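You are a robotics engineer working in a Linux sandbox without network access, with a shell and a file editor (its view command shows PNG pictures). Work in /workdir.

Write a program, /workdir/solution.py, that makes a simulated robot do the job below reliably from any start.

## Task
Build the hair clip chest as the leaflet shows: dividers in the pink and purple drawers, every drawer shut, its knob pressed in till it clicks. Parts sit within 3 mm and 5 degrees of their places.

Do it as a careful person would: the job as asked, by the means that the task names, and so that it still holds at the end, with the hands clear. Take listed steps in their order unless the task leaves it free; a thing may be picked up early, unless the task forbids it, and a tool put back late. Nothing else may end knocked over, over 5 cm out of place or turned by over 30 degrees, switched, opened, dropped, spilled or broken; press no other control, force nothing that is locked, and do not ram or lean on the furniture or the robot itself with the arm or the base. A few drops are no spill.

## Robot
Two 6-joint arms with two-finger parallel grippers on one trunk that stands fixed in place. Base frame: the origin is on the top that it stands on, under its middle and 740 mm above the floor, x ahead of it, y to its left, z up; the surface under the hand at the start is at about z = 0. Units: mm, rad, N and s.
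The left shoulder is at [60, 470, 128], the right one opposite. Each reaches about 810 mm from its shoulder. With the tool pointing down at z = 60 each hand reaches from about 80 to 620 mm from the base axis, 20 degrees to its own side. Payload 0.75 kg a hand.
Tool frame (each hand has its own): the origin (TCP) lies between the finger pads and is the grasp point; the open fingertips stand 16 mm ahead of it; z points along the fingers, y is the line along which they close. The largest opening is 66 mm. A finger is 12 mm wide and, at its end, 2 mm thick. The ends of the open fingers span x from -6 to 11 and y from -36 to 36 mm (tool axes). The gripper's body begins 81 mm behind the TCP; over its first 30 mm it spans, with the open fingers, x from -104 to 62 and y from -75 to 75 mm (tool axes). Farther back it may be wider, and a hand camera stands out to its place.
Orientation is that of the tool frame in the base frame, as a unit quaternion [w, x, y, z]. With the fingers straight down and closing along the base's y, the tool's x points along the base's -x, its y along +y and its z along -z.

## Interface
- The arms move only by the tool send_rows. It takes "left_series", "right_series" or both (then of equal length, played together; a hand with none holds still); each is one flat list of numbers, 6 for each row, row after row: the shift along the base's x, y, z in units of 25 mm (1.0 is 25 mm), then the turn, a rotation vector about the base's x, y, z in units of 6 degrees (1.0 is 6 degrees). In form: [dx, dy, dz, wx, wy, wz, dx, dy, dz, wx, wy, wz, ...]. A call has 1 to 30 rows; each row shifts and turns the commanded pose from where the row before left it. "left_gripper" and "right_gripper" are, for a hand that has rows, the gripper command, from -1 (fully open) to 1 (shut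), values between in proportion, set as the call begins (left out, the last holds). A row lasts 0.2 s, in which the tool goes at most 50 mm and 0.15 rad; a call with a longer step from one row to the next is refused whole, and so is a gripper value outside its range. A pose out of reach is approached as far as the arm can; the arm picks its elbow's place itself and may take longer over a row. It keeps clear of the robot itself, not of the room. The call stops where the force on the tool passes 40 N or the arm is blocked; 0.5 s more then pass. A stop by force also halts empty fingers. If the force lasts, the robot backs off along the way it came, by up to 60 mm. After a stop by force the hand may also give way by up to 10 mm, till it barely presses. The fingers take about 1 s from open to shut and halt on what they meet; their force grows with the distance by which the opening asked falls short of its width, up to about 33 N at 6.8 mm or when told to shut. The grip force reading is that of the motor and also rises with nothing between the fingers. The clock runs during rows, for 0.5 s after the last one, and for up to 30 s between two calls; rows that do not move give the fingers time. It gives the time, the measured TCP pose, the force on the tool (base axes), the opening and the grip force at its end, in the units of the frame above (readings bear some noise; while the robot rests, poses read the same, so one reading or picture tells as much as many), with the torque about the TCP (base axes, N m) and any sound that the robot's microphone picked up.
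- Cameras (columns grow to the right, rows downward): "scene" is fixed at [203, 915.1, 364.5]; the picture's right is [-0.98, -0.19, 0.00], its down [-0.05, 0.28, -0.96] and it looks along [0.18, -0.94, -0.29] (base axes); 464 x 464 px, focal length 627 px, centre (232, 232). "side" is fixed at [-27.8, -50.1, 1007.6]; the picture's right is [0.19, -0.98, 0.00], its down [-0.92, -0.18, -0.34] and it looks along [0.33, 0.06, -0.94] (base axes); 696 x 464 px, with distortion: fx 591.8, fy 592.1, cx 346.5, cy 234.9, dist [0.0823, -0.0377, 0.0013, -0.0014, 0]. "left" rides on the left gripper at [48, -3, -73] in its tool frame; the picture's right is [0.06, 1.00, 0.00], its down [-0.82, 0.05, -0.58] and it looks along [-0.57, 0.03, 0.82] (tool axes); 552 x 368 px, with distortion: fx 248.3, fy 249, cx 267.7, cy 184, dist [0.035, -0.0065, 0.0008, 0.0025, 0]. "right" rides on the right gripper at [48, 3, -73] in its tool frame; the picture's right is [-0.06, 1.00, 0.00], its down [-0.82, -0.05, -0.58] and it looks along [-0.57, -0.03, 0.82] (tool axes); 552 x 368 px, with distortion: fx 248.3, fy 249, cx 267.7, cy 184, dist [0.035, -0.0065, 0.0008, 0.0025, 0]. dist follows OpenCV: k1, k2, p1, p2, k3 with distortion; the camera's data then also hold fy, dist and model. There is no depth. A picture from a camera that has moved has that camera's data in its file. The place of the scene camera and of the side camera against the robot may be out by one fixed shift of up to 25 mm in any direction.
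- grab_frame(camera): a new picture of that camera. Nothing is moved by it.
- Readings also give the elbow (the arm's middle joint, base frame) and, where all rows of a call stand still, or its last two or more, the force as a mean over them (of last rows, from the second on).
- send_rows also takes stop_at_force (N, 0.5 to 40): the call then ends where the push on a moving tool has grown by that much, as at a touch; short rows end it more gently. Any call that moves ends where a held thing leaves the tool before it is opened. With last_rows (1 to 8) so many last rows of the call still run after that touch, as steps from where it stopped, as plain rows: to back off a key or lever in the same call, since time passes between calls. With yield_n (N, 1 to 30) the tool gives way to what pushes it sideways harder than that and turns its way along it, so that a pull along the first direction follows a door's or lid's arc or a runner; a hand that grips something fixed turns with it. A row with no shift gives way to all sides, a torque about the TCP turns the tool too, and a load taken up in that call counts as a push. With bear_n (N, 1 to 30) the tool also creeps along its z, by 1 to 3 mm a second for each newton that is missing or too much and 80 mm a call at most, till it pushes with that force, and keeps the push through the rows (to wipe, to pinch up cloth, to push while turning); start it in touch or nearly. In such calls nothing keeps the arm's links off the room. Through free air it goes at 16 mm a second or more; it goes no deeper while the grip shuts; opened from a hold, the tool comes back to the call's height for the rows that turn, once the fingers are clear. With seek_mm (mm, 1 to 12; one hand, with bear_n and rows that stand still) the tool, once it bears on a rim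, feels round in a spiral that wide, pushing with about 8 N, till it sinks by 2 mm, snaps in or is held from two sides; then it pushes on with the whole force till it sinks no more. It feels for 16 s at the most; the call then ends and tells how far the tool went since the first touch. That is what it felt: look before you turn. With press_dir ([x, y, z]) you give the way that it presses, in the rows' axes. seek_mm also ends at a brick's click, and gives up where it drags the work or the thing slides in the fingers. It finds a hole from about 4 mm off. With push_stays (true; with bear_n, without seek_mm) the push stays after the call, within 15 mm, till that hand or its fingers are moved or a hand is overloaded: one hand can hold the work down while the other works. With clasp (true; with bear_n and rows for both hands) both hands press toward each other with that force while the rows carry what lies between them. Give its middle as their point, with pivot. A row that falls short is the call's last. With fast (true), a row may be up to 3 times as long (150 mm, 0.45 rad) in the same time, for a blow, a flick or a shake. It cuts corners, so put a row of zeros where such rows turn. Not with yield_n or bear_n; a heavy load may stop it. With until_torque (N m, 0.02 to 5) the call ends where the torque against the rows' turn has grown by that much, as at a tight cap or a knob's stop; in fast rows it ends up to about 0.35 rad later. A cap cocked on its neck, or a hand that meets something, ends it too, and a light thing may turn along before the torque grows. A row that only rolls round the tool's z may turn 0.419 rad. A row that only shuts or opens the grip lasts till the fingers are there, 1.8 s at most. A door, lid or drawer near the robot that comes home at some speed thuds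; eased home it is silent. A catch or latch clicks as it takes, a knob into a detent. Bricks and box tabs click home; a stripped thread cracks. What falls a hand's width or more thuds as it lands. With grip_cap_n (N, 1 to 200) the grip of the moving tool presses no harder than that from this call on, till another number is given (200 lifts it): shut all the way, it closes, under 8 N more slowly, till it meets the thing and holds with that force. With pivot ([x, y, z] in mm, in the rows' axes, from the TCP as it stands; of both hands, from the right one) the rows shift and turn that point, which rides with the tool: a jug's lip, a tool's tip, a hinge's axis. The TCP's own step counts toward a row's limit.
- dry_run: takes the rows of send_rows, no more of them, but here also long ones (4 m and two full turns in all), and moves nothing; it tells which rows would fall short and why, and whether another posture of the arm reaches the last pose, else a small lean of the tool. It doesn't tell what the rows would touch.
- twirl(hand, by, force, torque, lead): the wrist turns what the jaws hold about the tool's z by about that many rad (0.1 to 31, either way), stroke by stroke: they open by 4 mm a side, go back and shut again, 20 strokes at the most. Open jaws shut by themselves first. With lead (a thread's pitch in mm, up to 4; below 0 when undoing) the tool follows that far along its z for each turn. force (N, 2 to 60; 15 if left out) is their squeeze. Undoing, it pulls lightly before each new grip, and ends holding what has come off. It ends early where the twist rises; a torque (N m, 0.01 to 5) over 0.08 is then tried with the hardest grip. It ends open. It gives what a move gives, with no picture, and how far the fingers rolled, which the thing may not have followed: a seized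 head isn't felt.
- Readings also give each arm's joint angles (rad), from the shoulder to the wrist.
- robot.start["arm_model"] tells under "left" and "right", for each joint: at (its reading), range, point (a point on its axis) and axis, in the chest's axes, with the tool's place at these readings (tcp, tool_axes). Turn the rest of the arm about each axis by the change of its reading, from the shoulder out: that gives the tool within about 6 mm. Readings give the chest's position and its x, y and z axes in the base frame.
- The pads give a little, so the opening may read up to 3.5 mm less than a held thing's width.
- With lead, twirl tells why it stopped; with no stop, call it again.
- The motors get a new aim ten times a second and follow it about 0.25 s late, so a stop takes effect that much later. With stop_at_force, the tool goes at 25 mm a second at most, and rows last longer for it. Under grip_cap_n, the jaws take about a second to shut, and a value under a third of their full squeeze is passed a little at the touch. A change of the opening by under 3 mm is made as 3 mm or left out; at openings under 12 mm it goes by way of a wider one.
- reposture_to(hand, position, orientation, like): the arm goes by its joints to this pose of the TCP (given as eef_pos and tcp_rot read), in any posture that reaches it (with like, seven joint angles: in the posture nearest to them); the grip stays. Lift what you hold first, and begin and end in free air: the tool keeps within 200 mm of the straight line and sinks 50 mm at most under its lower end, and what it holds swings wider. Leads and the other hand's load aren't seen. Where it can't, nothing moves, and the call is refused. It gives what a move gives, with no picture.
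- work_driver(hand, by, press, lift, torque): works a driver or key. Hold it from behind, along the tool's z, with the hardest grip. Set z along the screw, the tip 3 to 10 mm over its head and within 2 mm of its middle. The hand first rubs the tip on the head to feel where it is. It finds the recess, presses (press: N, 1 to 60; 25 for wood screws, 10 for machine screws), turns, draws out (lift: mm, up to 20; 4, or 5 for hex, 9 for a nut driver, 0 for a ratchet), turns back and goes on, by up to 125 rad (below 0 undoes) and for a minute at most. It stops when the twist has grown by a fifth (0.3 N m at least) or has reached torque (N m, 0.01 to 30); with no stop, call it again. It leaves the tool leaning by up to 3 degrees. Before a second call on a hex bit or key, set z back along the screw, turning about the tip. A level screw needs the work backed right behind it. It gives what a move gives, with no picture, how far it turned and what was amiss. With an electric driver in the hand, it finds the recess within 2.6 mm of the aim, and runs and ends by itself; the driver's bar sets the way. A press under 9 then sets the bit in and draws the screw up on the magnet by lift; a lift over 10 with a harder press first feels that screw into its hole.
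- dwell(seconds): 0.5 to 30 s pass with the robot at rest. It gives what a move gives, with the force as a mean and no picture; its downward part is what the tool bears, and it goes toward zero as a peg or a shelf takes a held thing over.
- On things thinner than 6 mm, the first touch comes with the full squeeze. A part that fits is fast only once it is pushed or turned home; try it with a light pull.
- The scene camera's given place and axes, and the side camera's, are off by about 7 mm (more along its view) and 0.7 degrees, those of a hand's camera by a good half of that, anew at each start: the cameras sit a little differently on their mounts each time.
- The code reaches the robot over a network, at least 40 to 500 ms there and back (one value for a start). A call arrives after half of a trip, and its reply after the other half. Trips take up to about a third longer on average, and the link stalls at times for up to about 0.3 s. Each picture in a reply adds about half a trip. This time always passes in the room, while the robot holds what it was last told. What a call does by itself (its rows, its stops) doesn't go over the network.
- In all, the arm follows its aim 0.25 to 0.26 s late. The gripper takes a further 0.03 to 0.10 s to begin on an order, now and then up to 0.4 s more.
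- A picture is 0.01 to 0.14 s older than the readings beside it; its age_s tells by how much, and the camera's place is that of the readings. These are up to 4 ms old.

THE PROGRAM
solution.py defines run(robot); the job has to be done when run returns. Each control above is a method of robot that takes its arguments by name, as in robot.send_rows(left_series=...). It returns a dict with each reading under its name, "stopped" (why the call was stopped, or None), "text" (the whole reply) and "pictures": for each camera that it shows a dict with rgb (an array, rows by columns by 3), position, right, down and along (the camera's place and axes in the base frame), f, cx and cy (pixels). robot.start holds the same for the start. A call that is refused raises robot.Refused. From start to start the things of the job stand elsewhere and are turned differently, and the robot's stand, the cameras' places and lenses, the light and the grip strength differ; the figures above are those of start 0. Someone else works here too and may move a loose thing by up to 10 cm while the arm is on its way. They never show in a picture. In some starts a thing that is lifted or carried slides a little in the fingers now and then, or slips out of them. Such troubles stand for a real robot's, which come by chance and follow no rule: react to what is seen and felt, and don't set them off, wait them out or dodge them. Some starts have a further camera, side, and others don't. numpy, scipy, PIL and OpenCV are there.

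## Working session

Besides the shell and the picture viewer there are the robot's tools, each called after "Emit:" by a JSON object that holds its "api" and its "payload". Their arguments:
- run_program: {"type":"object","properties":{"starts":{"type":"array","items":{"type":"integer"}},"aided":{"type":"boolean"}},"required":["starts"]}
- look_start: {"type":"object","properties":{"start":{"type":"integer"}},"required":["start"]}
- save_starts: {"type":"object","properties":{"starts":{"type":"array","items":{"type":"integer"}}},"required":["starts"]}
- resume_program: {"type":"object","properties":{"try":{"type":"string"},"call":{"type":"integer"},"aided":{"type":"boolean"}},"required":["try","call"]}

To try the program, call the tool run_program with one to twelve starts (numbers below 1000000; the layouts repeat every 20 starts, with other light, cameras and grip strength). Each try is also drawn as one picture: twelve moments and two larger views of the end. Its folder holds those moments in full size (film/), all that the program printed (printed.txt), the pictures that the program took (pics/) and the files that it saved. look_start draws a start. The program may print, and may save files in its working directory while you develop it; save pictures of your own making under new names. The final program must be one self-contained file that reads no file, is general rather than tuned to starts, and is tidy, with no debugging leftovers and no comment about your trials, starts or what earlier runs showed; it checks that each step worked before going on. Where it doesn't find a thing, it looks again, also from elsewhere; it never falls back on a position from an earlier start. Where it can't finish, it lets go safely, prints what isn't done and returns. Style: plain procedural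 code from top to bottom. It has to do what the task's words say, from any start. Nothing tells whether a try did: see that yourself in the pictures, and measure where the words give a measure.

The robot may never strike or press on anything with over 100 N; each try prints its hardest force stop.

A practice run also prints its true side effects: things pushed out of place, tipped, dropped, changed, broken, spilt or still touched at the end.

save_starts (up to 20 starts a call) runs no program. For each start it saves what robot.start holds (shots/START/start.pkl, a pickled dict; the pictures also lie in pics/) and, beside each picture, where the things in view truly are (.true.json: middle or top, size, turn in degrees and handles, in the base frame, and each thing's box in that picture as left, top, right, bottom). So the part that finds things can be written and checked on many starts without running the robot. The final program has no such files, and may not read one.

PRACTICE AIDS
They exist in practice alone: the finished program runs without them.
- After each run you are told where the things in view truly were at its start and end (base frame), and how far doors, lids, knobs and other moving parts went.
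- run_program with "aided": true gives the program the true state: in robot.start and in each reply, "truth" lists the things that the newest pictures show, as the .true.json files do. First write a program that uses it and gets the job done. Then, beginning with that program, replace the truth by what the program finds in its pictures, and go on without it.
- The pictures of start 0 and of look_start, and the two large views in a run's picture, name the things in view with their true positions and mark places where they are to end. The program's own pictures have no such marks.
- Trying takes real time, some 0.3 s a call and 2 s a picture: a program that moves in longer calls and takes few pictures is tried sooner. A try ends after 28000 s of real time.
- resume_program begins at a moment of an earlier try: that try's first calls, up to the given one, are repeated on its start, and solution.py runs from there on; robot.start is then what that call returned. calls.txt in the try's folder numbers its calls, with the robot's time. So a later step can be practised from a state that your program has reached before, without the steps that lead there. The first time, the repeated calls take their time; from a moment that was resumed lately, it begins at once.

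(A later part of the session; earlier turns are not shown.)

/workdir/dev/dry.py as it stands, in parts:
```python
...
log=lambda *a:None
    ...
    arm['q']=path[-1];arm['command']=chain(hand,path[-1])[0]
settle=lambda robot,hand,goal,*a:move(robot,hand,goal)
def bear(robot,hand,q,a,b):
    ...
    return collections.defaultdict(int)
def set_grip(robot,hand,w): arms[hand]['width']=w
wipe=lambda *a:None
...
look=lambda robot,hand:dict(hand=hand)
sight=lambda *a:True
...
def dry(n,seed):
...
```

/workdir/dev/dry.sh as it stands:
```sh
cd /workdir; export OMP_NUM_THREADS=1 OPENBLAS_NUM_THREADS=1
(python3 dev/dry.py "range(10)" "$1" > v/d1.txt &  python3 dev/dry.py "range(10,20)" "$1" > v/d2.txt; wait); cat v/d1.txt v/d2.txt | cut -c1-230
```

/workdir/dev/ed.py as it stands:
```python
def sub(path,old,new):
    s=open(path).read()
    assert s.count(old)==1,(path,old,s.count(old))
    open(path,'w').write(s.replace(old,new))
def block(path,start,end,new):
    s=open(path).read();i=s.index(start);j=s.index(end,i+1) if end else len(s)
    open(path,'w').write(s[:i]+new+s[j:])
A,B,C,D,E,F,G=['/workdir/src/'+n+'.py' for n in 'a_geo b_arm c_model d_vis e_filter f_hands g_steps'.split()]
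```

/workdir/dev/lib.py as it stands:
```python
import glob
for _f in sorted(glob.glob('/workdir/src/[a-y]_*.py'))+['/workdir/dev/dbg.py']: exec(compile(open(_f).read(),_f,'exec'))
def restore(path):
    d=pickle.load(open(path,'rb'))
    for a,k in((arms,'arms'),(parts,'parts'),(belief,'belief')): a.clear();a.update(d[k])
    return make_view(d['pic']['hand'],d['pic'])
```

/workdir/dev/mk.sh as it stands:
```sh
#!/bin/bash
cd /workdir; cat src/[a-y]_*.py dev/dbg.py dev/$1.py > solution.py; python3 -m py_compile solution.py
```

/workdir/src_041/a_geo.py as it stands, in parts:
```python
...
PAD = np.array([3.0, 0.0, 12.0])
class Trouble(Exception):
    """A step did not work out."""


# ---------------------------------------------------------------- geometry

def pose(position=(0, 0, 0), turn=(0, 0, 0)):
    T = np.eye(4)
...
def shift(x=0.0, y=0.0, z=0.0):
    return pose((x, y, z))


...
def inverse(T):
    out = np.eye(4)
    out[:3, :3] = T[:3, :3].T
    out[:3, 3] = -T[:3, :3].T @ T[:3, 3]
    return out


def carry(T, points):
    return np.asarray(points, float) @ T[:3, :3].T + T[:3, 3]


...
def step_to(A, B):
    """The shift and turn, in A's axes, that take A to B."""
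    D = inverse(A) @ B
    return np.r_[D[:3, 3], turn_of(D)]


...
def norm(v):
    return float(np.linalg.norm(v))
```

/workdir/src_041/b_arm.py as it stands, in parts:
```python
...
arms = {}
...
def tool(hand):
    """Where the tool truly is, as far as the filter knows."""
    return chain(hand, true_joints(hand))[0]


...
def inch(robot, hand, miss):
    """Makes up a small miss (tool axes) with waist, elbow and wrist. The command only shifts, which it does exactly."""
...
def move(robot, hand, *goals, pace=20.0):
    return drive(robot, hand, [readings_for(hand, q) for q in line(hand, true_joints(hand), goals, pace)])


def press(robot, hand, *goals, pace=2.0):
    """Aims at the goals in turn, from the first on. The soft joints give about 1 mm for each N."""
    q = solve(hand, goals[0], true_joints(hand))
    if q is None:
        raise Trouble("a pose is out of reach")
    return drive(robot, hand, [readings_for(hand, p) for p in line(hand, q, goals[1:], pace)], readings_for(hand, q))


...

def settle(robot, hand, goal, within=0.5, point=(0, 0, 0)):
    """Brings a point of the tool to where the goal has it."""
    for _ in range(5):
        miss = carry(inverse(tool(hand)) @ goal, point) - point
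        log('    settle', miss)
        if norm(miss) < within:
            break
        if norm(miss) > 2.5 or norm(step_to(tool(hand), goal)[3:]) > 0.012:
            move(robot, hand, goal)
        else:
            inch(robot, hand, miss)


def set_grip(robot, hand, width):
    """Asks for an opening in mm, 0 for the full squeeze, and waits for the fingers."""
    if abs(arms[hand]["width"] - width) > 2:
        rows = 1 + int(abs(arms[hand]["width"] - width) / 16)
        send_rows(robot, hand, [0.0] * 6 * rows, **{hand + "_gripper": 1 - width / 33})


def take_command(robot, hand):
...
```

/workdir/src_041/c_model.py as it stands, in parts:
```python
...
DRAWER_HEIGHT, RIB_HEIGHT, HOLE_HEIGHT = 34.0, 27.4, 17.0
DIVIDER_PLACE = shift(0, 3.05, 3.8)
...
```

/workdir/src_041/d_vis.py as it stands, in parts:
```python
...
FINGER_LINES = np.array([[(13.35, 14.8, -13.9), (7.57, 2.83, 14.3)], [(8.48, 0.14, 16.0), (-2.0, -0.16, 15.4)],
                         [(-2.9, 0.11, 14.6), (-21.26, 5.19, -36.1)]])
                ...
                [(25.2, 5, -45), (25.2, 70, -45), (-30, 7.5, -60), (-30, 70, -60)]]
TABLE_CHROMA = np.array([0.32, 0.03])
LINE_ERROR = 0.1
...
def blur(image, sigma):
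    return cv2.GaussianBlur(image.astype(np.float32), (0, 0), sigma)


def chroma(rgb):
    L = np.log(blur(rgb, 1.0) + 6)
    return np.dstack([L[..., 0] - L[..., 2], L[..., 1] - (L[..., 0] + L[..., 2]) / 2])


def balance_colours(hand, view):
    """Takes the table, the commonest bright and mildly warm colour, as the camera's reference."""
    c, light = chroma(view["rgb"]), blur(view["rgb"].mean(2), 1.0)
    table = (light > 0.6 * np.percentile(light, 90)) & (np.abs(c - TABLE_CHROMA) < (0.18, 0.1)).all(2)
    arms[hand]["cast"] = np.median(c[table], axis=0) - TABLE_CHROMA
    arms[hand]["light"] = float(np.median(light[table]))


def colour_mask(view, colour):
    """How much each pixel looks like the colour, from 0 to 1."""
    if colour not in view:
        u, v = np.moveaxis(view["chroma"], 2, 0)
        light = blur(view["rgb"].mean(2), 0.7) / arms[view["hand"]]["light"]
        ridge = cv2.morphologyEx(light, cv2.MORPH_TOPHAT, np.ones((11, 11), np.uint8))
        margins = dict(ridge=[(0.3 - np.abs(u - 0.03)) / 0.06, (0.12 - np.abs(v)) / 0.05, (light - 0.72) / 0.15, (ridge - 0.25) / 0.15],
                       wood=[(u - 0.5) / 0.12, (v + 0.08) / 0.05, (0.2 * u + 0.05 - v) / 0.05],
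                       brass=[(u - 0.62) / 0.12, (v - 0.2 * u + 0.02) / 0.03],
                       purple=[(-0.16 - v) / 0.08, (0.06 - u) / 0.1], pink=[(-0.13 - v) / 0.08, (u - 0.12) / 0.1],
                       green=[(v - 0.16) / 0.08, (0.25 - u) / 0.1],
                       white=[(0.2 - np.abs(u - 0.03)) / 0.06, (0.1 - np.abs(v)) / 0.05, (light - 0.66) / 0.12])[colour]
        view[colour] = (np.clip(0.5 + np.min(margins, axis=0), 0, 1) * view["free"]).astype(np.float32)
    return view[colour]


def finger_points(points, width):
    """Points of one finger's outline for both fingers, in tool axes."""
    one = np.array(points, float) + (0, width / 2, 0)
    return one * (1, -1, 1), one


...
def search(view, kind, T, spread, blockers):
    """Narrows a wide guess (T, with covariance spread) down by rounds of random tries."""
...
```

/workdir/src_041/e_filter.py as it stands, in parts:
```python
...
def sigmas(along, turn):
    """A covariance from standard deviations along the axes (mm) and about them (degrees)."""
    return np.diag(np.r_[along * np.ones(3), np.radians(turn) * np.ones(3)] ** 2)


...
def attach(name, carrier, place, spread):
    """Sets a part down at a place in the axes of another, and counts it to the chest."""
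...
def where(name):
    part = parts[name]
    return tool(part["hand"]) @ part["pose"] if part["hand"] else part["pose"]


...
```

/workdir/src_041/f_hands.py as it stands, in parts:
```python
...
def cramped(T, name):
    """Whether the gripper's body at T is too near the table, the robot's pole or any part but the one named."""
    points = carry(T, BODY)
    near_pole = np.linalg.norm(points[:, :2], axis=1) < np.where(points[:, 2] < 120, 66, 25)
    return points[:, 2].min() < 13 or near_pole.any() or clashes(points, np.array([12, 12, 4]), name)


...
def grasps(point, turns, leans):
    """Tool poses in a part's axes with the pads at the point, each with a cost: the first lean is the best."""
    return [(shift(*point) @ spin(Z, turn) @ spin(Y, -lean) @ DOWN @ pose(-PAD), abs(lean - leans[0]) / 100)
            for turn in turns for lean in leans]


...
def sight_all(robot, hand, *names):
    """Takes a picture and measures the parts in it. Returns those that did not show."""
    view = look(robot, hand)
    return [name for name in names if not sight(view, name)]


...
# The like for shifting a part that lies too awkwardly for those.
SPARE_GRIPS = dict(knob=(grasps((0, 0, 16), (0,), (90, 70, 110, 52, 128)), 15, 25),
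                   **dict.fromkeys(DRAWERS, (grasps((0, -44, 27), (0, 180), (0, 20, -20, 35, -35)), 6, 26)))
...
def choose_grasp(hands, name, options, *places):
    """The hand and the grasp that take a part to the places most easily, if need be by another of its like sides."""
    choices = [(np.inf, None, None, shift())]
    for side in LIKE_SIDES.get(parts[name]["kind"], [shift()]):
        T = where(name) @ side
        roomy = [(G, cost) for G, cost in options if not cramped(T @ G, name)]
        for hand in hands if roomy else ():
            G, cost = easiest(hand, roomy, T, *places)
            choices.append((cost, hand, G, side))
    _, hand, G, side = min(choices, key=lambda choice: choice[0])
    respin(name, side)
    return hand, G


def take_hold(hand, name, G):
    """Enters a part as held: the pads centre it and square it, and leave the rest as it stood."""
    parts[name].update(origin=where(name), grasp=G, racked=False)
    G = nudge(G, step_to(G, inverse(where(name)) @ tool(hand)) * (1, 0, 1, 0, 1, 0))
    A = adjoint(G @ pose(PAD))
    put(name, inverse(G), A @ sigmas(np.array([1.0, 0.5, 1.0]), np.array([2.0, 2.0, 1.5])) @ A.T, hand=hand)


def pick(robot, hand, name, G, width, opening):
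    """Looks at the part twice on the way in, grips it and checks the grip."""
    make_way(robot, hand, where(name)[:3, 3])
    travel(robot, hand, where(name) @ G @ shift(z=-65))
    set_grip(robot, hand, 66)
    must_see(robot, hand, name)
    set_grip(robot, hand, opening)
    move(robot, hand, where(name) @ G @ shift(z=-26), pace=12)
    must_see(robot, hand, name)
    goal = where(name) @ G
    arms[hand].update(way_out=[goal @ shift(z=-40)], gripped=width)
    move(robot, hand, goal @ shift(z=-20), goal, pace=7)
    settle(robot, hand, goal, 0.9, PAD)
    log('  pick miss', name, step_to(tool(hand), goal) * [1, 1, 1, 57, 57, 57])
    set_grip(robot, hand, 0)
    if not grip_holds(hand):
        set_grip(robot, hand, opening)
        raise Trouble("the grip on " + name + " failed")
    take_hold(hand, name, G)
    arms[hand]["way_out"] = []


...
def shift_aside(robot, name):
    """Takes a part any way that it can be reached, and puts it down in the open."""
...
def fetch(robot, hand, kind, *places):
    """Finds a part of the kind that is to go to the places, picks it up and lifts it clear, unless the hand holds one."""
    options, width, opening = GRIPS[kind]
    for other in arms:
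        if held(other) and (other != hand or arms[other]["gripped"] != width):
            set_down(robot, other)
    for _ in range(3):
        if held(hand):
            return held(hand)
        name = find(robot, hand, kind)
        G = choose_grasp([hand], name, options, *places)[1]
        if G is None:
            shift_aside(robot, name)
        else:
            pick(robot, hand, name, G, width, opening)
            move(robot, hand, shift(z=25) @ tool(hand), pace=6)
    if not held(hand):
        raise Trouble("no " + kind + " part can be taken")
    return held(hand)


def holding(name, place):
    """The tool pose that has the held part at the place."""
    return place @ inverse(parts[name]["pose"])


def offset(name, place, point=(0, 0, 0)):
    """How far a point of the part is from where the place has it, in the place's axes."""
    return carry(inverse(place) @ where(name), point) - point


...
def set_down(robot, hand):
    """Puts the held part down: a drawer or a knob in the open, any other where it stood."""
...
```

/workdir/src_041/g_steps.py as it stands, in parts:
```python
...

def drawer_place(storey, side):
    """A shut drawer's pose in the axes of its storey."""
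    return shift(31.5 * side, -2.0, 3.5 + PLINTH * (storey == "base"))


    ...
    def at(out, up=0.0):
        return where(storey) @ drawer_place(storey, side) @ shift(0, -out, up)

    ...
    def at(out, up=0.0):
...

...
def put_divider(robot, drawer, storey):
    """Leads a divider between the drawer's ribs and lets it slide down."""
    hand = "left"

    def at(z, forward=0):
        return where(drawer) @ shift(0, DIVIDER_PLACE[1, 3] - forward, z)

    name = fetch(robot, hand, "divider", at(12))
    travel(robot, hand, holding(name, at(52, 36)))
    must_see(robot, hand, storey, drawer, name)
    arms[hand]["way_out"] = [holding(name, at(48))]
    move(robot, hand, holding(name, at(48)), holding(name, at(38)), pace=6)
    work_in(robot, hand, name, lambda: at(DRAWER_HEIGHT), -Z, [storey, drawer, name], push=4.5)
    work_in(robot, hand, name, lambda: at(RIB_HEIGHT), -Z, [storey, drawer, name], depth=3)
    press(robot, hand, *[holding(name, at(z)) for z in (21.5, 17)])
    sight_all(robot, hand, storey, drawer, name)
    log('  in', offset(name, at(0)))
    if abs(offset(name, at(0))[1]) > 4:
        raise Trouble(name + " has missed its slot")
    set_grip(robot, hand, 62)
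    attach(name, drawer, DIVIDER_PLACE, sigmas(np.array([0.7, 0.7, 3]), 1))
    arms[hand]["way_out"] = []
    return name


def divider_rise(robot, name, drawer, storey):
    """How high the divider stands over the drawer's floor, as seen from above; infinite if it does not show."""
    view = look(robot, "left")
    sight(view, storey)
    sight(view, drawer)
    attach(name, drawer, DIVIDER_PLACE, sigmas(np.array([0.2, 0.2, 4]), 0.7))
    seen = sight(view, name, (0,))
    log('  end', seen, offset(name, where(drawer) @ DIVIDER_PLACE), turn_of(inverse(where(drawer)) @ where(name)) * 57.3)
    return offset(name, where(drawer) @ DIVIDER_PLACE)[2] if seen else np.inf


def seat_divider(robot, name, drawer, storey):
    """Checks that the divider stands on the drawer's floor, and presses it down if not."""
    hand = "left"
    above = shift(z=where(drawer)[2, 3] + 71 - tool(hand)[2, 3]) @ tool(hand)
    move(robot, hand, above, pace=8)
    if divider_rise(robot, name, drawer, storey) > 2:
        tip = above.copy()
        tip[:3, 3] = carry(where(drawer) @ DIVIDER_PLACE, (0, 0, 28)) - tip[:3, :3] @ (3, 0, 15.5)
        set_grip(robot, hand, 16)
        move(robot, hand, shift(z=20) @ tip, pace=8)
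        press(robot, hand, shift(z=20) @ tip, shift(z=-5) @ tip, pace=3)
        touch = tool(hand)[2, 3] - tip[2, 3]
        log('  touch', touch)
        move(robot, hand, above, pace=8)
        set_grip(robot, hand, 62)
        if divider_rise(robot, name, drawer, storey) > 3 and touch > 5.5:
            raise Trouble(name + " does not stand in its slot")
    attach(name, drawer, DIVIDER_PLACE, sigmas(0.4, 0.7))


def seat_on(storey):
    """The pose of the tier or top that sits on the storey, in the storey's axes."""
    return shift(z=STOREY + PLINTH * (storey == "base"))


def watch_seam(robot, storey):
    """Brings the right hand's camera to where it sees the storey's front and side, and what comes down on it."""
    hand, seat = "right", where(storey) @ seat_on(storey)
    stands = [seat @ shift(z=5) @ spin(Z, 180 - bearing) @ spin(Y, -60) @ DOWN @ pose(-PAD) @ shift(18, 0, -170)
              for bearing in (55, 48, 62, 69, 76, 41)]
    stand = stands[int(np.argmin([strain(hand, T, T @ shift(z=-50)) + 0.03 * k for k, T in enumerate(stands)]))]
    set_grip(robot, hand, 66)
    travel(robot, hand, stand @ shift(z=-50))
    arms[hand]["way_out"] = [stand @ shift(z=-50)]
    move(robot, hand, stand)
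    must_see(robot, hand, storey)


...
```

```bash
cd /workdir && python3 - <<'E'
import glob,re,numpy as np
# how often would free-air settling look blocked?
n=0;hits=[]
for f in glob.glob('runs/041_*/out.txt'):
    last=None
    for l in open(f):
        if l.startswith('    settle'):
            m=np.array(l.split('[')[1].split(']')[0].split(),float);n+=1
            if last is not None and np.linalg.norm(m)>3 and np.linalg.norm(m-last)<1.2: hits.append((f[14:16],last,m))
            last=m
        elif not l.startswith('    fr'): last=None
print(n);[print(h) for h in hits if h[0]!='75']
E
python3 - <<'E'
exec(open('/workdir/dev/ed.py').read())
block(D,'def balance_colours','def colour_mask','''def balance_colours(hand, view):
    """Finds the camera's colour cast from the two commonest bright colours: neutral grey and the warmer table."""
    c, light = blur(chroma(view["rgb"]), 2.0), blur(view["rgb"].mean(2), 1.0)
    bright = light > 0.6 * np.percentile(light, 90)

    def like(colour, warmth):
        return bright & (np.abs(c - colour - (warmth, 0)) < (0.07, 0.12)).all(2)

    warmth = max(np.arange(-0.3, 0.35, 0.02), key=lambda u: like(TABLE_CHROMA, u).mean() * like(GREY_CHROMA, u).mean())
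    table = like(TABLE_CHROMA, warmth)
    arms[hand]["cast"] = np.median(c[table], axis=0) - TABLE_CHROMA
    arms[hand]["light"] = float(np.median(light[table]))


''')
sub(D,'TABLE_CHROMA = np.array([0.32, 0.03])','TABLE_CHROMA, GREY_CHROMA = np.array([0.32, 0.03]), np.array([0.06, 0.0])')
sub(A,'''    """A step did not work out."""
''','''    """A step did not work out."""


class Blocked(Trouble):
    """Something keeps the fingers from a part."""
''')
block(B,'def settle','def set_grip','''def settle(robot, hand, goal, within=0.5, point=(0, 0, 0)):
    """Brings a point of the tool to where the goal has it, unless something is in the way. Returns how far off it is."""
    trim, last = arms[hand]["trim"].copy(), np.inf
    for tries_left in range(5, -1, -1):
        miss = carry(inverse(tool(hand)) @ goal, point) - point
        log('    settle', miss)
        if norm(miss) > 3 and norm(miss - last) < 1.2:
            arms[hand]["trim"] = trim
            break
        if norm(miss) < within or not tries_left:
            break
        if norm(miss) > 2.5 or norm(step_to(tool(hand), goal)[3:]) > 0.012:
            move(robot, hand, goal)
        else:
            inch(robot, hand, miss)
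        last = miss
    return norm(miss)


''')
sub(F,'''    settle(robot, hand, goal, 0.9, PAD)
    log('  pick miss', name, step_to(tool(hand), goal) * [1, 1, 1, 57, 57, 57])
''','''    miss = settle(robot, hand, goal, 0.9, PAD)
    log('  pick miss', name, step_to(tool(hand), goal) * [1, 1, 1, 57, 57, 57])
    if miss > 4.5:
        move(robot, hand, arms[hand]["way_out"].pop(), pace=8)
        raise Blocked("something is in the way of " + name)
''')
sub(F,'''        if G is None:
            shift_aside(robot, name)
        else:
            pick(robot, hand, name, G, width, opening)
            move(robot, hand, shift(z=25) @ tool(hand), pace=6)
''','''        try:
            if G is None:
                raise Blocked("there is no room for the hand at " + name)
            pick(robot, hand, name, G, width, opening)
        except Blocked:
            shift_aside(robot, name)
''')
sub(F,'''    pick(robot, hand, name, G, width, opening)
    move(robot, hand, shift(z=25) @ tool(hand), pace=6)
    set_down(robot, hand)''','''    pick(robot, hand, name, G, width, opening)
    set_down(robot, hand)''')
sub(F,'''    take_hold(hand, name, G)
    arms[hand]["way_out"] = []
''','''    take_hold(hand, name, G)
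    arms[hand]["way_out"] = []
    if name != "base":
        move(robot, hand, shift(z=25) @ tool(hand), pace=6)
''')
sub(F,'"""Looks at the part twice on the way in, grips it and checks the grip."""','"""Looks at the part twice on the way in, grips it, checks the grip and lifts it, unless it is the base."""')
sub(F,'grasps((0, 0, 16), (0,), (90, 70, 110, 52, 128))','grasps((-2, 0, 16), (0,), (90, 70, 110, 52, 128))')
sub(F,'if not cramped(T @ G, name)]','if abs((T @ G)[2, 1]) < 0.25 and not cramped(T @ G, name)]')
block(G,'    press(robot, hand, *[holding(name, at(z)) for z in (21.5, 17)])','    attach(name, drawer, DIVIDER_PLACE, sigmas(np.array([0.7, 0.7, 3]), 1))','''    # The fingertips stay above the storey's walls, as they would wedge between those when they open.
    for _ in range(4):
        rise = (where(storey) @ seat_on(storey))[2, 3] + 3.5 - carry(tool(hand), FINGER_LINES.reshape(-1, 3))[:, 2].min()
        log('  rise', rise)
        if -2.5 < rise < 1.5:
            break
        press(robot, hand, tool(hand), shift(z=rise) @ tool(hand))
    sight_all(robot, hand, storey, drawer, name)
    log('  in', offset(name, at(0)))
    if abs(offset(name, at(0))[1]) > 4 or offset(name, at(RIB_HEIGHT))[2] > -2:
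        raise Trouble(name + " has missed its slot")
    set_grip(robot, hand, 53)
''')
sub(G,'''    view = look(robot, "left")
    sight(view, storey)
    sight(view, drawer)
''','''    set_grip(robot, "left", 62)
    view = look(robot, "left")
    if not (sight(view, storey) and sight(view, drawer)):
        raise Trouble(drawer + " is not where it was")
''')
sub(G,'''        move(robot, hand, above, pace=8)
        set_grip(robot, hand, 62)
''','''        move(robot, hand, above, pace=8)
''')
# seat_on is needed by the dividers now
s=open(G).read();i=s.index('def seat_on');j=s.index('def watch_seam');so=s[i:j];s=s[:i]+s[j:];k=s.index('def drawer_place');open(G,'w').write(s[:k]+so+s[k:])
s=open('/workdir/dev/dry.py').read().replace("settle=lambda robot,hand,goal,*a:move(robot,hand,goal)","settle=lambda robot,hand,goal,*a:move(robot,hand,goal) or 0");open('/workdir/dev/dry.py','w').write(s)
E
cat > dev/k17.py <<'E'
exec(open('/workdir/dev/lib.py').read())
for d in sorted(glob.glob('/workdir/shots/*'))+['/workdir/runs/041_start78','/workdir/runs/037_start48']:
    out=d[-10:]
    for hand in('left','right'):
        rgb=cv2.imread(glob.glob(d+'/pics/000_%s.png'%hand)[0])[:,:,::-1];arms[hand]={};balance_colours(hand,dict(rgb=rgb));out+=' %s %3.0f'%(arms[hand]['cast'],arms[hand]['light'])
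    print(out)
E
python3 dev/k17.py; grep -h "^  in " runs/041_*/out.txt | awk '{print $NF}' | tr -d ']' | sort -n | tr '\n' ' '
```

```text
1950
('69', array([-5.55, -3.83,  4.94]), array([-5.76, -4.03,  4.38]))
('62', array([-1.24,  0.27, -2.73]), array([-1.37,  1.28, -2.86]))
('62', array([3.69, 1.28, 1.81]), array([3.55, 0.94, 1.79]))
('62', array([3.55, 0.94, 1.79]), array([3.51, 0.92, 1.64]))
('62', array([3.51, 0.92, 1.64]), array([3.07, 0.27, 1.1 ]))
('61', array([-0.51, -3.2 ,  3.25]), array([-0.69, -3.22,  2.92]))
('61', array([-0.69, -3.22,  2.92]), array([-0.72, -3.28,  2.8 ]))
('61', array([-2.42,  0.32, -0.33]), array([-3.32,  0.21, -0.45]))
('65', array([-4.74,  0.04, -5.73]), array([-5.33,  0.02, -4.78]))
ir/shots/0 [0.09 0.01] 101 [0.03 0.02] 116
ir/shots/1 [0.03 0.02] 106 [0.08 0.01]  96
r/shots/10 [0.01 0.01]  99 [ 0. -0.] 102
r/shots/11 [ 0.03 -0.  ] 113 [0.07 0.  ] 100
r/shots/12 [0.05 0.02]  95 [-0.    0.02] 108
r/shots/13 [0.09 0.01]  98 [0.08 0.01]  90
r/shots/14 [0.05 0.  ] 112 [-0.09  0.03] 108
r/shots/15 [0.06 0.02] 104 [0.06 0.03]  73
r/shots/16 [0.08 0.01] 103 [0.05 0.01] 101
r/shots/17 [ 0.04 -0.01] 111 [0.05 0.  ] 103
r/shots/18 [0.04 0.02] 121 [0.08 0.03]  92
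r/shots/19 [0.08 0.01]  70 [0.11 0.  ] 106
ir/shots/2 [0.07 0.01]  82 [0.11 0.02]  90
ir/shots/3 [-0.02  0.01]  97 [-0.06  0.01] 113
ir/shots/4 [0.02 0.01] 109 [ 0.06 -0.01]  96
ir/shots/5 [0.   0.01]  92 [-0.04  0.  ]  91
ir/shots/6 [-0.    0.02] 106 [ 0.13 -0.01] 100
ir/shots/7 [ 0.08 -0.  ] 119 [-0.01  0.02] 120
ir/shots/8 [ 0.1  -0.01]  96 [ 0.12 -0.  ]  96
ir/shots/9 [ 0.11 -0.  ] 113 [ 0.08 -0.01] 118
41_start78 [0.19 0.01] 103 [0.12 0.03] 101
37_start48 [0.14 0.02] 133 [0.26 0.01] 112
  12.99 14.06 14.24 14.58 14.68 14.84 14.84 14.89 14.94 15.07 15.38 15.64 15.81 15.82 15.86 15.87 15.95 15.97 16.28 16.36 16.36 16.55 16.56 16.59 16.77 16.81 17.04 17.09 17.11 17.15 17.25 17.33 17.38 17.47 17.97 18.43 18.94 19.02 19.08 19.15 19.26 19.51 19.55 19.63 20.47 20.49 
```

```bash
cd /workdir && cat > dev/k18.py <<'E'
exec(open('/workdir/dev/lib.py').read())
import re
for run in sorted(glob.glob('/workdir/runs/041_*')):
    L=open(run+'/out.txt').read().split('\n')
    for i,l in enumerate(L):
        if l.startswith('  in '):
            n=int(re.search(r'\[(\d+) l\]',L[i-1])[1]);restore(run+'/%04d.pkl'%n)
            st=[m[1] for x in L[i-7:i] for m in [re.search(r'\] (base|tier 2) s',x)] if m][0]
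            T=inverse(where(st)@seat_on(st))@tool('left');w=arms['left']['width']
            p=carry(T,np.vstack(finger_points(FINGER_LINES.reshape(-1,3),w)))
            m=[int(re.search(r'\[(\d+) l\]',x)[1]) for x in L[i:i+6] if ' l] ' in x][0];restore(run+'/%04d.pkl'%m)
            print(run[-2:],n,st,l[5:],'low %.1f'%p[:,2].min(),'x %.1f'%carry(T,PAD)[0],'lean %.0f'%np.degrees(np.arccos(-T[2,2])),'roll %.1f'%np.degrees(T[2,1]),'w',w,'->',arms['left']['width'])
E
python3 dev/k18.py
```

```text
61 132 base [ 0.28  0.68 16.56] low 0.7 x -31.3 lean 1 roll -0.4 w 47.9 -> 61.8
61 169 base [-0.59  0.25 19.02] low 2.6 x 30.3 lean 20 roll -0.3 w 47.9 -> 61.8
61 413 tier 2 [-0.52  0.48 14.94] low -1.4 x -32.3 lean 9 roll 0.0 w 47.9 -> 61.8
61 445 tier 2 [-0.54  0.05 16.55] low -2.1 x 31.3 lean 40 roll -0.2 w 47.9 -> 53.4
62 137 base [ 0.31  0.28 14.24] low -0.1 x -32.0 lean 0 roll -0.2 w 47.8 -> 61.9
62 176 base [ 0.77  0.54 15.87] low -0.9 x 32.0 lean 20 roll 0.7 w 48.0 -> 62.0
62 400 tier 2 [ 0.    0.09 19.63] low 3.5 x -31.3 lean 10 roll 0.1 w 47.8 -> 61.9Traceback (most recent call last):
  File "/workdir/dev/k18.py", line 7, in <module>
    n=int(re.search(r'\[(\d+) l\]',L[i-1])[1]);restore(run+'/%04d.pkl'%n)
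          ~~~~~~~~~~~~~~~~~~~~~~~~~~~~~~~~^^^
TypeError: 'NoneType' object is not subscriptable
```

```bash
cd /workdir && sed -i "s/n=int(re.search(r'\\\\\[(\\\\d+) l\\\\\]',L\[i-1\])\[1\])/n=[int(re.search(r'\\\\[(\\\\d+) l',x)[1]) for x in L[i-4:i] if ' l] ' in x][-1]/" dev/k18.py && python3 dev/k18.py | sort -t'w' -k2 | awk '{print}' | cut -c1-110
```

```text
62 137 base [ 0.31  0.28 14.24] low -0.1 x -32.0 lean 0 roll -0.2 w 47.8 -> 61.9
68 173 base [-0.39  0.05 16.81] low -0.1 x 31.1 lean 19 roll -0.7 w 47.8 -> 61.8
78 323 base [ 0.37  0.31 16.59] low -0.1 x 32.1 lean 19 roll 0.3 w 47.8 -> 61.8
75 163 base [-0.57  0.31 15.97] low -0.3 x 30.7 lean 20 roll -0.1 w 48.0 -> 62.0
65 411 tier 2 [-0.17  0.27 15.81] low -0.4 x -31.2 lean 9 roll -0.0 w 47.9 -> 61.9
68 132 base [ 0.7   0.41 15.38] low -0.6 x -30.7 lean 0 roll -0.1 w 47.8 -> 61.8
63 138 base [ 0.25  0.84 15.82] low -0.8 x -31.1 lean 10 roll -0.4 w 47.9 -> 61.9
79 395 tier 2 [ 0.12 -0.28 15.64] low -0.9 x -31.3 lean 9 roll -0.7 w 47.9 -> 61.9
62 176 base [ 0.77  0.54 15.87] low -0.9 x 32.0 lean 20 roll 0.7 w 48.0 -> 62.0
69 141 base [-0.49 -0.06 14.68] low -1.0 x -31.5 lean 1 roll -0.4 w 48.0 -> 62.0
68 449 tier 2 [-0.26  0.2  17.11] low -1.1 x 31.8 lean 39 roll 0.6 w 47.8 -> 53.2
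63 169 base [ 0.44  0.23 17.38] low -1.1 x 32.0 lean 30 roll -0.8 w 47.9 -> 61.9
65 201 base [-0.07  0.27 16.4 ] low -1.3 x 31.6 lean 19 roll -0.4 w 47.9 -> 61.9
61 413 tier 2 [-0.52  0.48 14.94] low -1.4 x -32.3 lean 9 roll 0.0 w 47.9 -> 61.8
72 161 base [-0.68  0.2  14.89] low -1.4 x 30.3 lean 19 roll 0.0 w 47.8 -> 61.9
69 449 tier 2 [-0.08  0.35 17.47] low -1.4 x 32.0 lean 39 roll -0.3 w 48.0 -> 53.0
62 439 tier 2 [ 0.34  1.42 17.09] low -1.4 x 32.3 lean 43 roll 0.4 w 47.8 -> 53.0
79 179 base [-0.9   0.35 14.58] low -1.6 x 30.2 lean 19 roll -0.0 w 47.9 -> 61.9
69 177 base [-0.05  0.22 16.77] low -1.6 x 31.0 lean 19 roll -0.5 w 48.0 -> 62.0
75 443 tier 2 [ 0.41  0.42 16.28] low -1.6 x 31.9 lean 40 roll 0.6 w 48.0 -> 62.0
74 445 tier 2 [ 0.64  0.51 19.08] low -1.6 x 32.5 lean 40 roll -0.8 w 47.8 -> 61.9
75 378 tier 2 [ 0.26  0.42 14.84] low -1.7 x -31.3 lean 10 roll -0.9 w 48.0 -> 62.0
72 401 tier 2 [ 0.74  0.88 17.04] low -1.7 x 32.7 lean 39 roll 0.3 w 47.8 -> 53.2
66 161 base [ 0.29  0.58 15.95] low -1.8 x 31.9 lean 20 roll 0.1 w 47.9 -> 61.7
63 424 tier 2 [-0.11  0.79 17.33] low -1.8 x 32.0 lean 39 roll 0.5 w 47.9 -> 61.9
63 387 tier 2 [-0.3   0.65 14.84] low -2.0 x -31.7 lean 20 roll 0.1 w 47.9 -> 61.9
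79 432 tier 2 [ 0.01  0.58 12.99] low -2.0 x 31.7 lean 37 roll 0.1 w 47.9 -> 53.2
61 445 tier 2 [-0.54  0.05 16.55] low -2.1 x 31.3 lean 40 roll -0.2 w 47.9 -> 53.4
78 290 base [-0.74 -0.45 14.06] low -2.2 x -32.4 lean 1 roll 0.2 w 47.8 -> 61.8
72 128 base [ 0.37 -0.15 15.07] low 0.1 x -30.8 lean 1 roll 0.3 w 47.8 -> 61.9
72 370 tier 2 [-0.08 -0.07 16.36] low 0.1 x -31.8 lean 10 roll 0.6 w 47.8 -> 61.9
66 381 tier 2 [ 0.42  0.19 15.86] low 0.2 x -31.9 lean 9 roll -0.2 w 47.9 -> 61.7
74 166 base [-0.77  0.55 18.6 ] low 0.4 x 30.4 lean 20 roll -0.3 w 47.8 -> 61.9
61 132 base [ 0.28  0.68 16.56] low 0.7 x -31.3 lean 1 roll -0.4 w 47.9 -> 61.8
68 415 tier 2 [-0.31  0.51 16.36] low 0.7 x -31.3 lean 10 roll 0.1 w 47.8 -> 61.8
65 448 tier 2 [-0.36  0.79 18.94] low 0.7 x 30.9 lean 40 roll 0.3 w 47.9 -> 61.9
66 420 tier 2 [-0.34  0.81 19.15] low 1.2 x 30.9 lean 39 roll 0.3 w 47.9 -> 61.7
74 400 tier 2 [ 0.52 -0.55 17.15] low 1.3 x -30.8 lean 10 roll -0.5 w 47.8 -> 61.9
78 604 tier 2 [-0.62  0.45 19.26] low 1.4 x 30.9 lean 39 roll 0.3 w 47.8 -> 61.8
65 166 base [-0.68  0.15 17.97] low 1.6 x -32.5 lean 1 roll 0.4 w 47.9 -> 61.9
66 131 base [ 0.53  0.27 17.25] low 2.2 x -31.7 lean 1 roll -0.3 w 47.9 -> 61.7
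61 169 base [-0.59  0.25 19.02] low 2.6 x 30.3 lean 20 roll -0.3 w 47.9 -> 61.8
74 131 base [-0.66 -0.24 19.51] low 3.1 x -31.9 lean 1 roll -0.5 w 47.8 -> 61.9
78 555 tier 2 [ 0.87  0.32 19.55] low 3.3 x -30.4 lean 10 roll -0.3 w 47.8 -> 61.8
75 130 base [ 0.07  0.35 18.43] low 3.3 x -31.6 lean 0 roll -0.1 w 48.0 -> 62.0
62 400 tier 2 [ 0.    0.09 19.63] low 3.5 x -31.3 lean 10 roll 0.1 w 47.8 -> 61.9
69 417 tier 2 [-0.58  0.69 20.47] low 4.7 x -32.2 lean 10 roll -0.1 w 48.0 -> 62.0
79 143 base [-0.82  0.77 20.49] low 4.9 x -32.1 lean 0 roll -0.2 w 47.9 -> 61.9
```

```bash
cd /workdir && python3 - <<'E'
exec(open('/workdir/dev/ed.py').read())
sub(G,'[2, 3] + 3.5 - carry(tool(hand)','[2, 3] + 2.5 - carry(tool(hand)')
sub(G,'if -2.5 < rise < 1.5:','if abs(rise) < 2:')
E
bash dev/dry.sh "[1]" | cut -c1-60 | grep -v " ok "; dev/mk.sh x3 && rm -rf src_042 && cp -r src src_042
```

```text
(no output)
```

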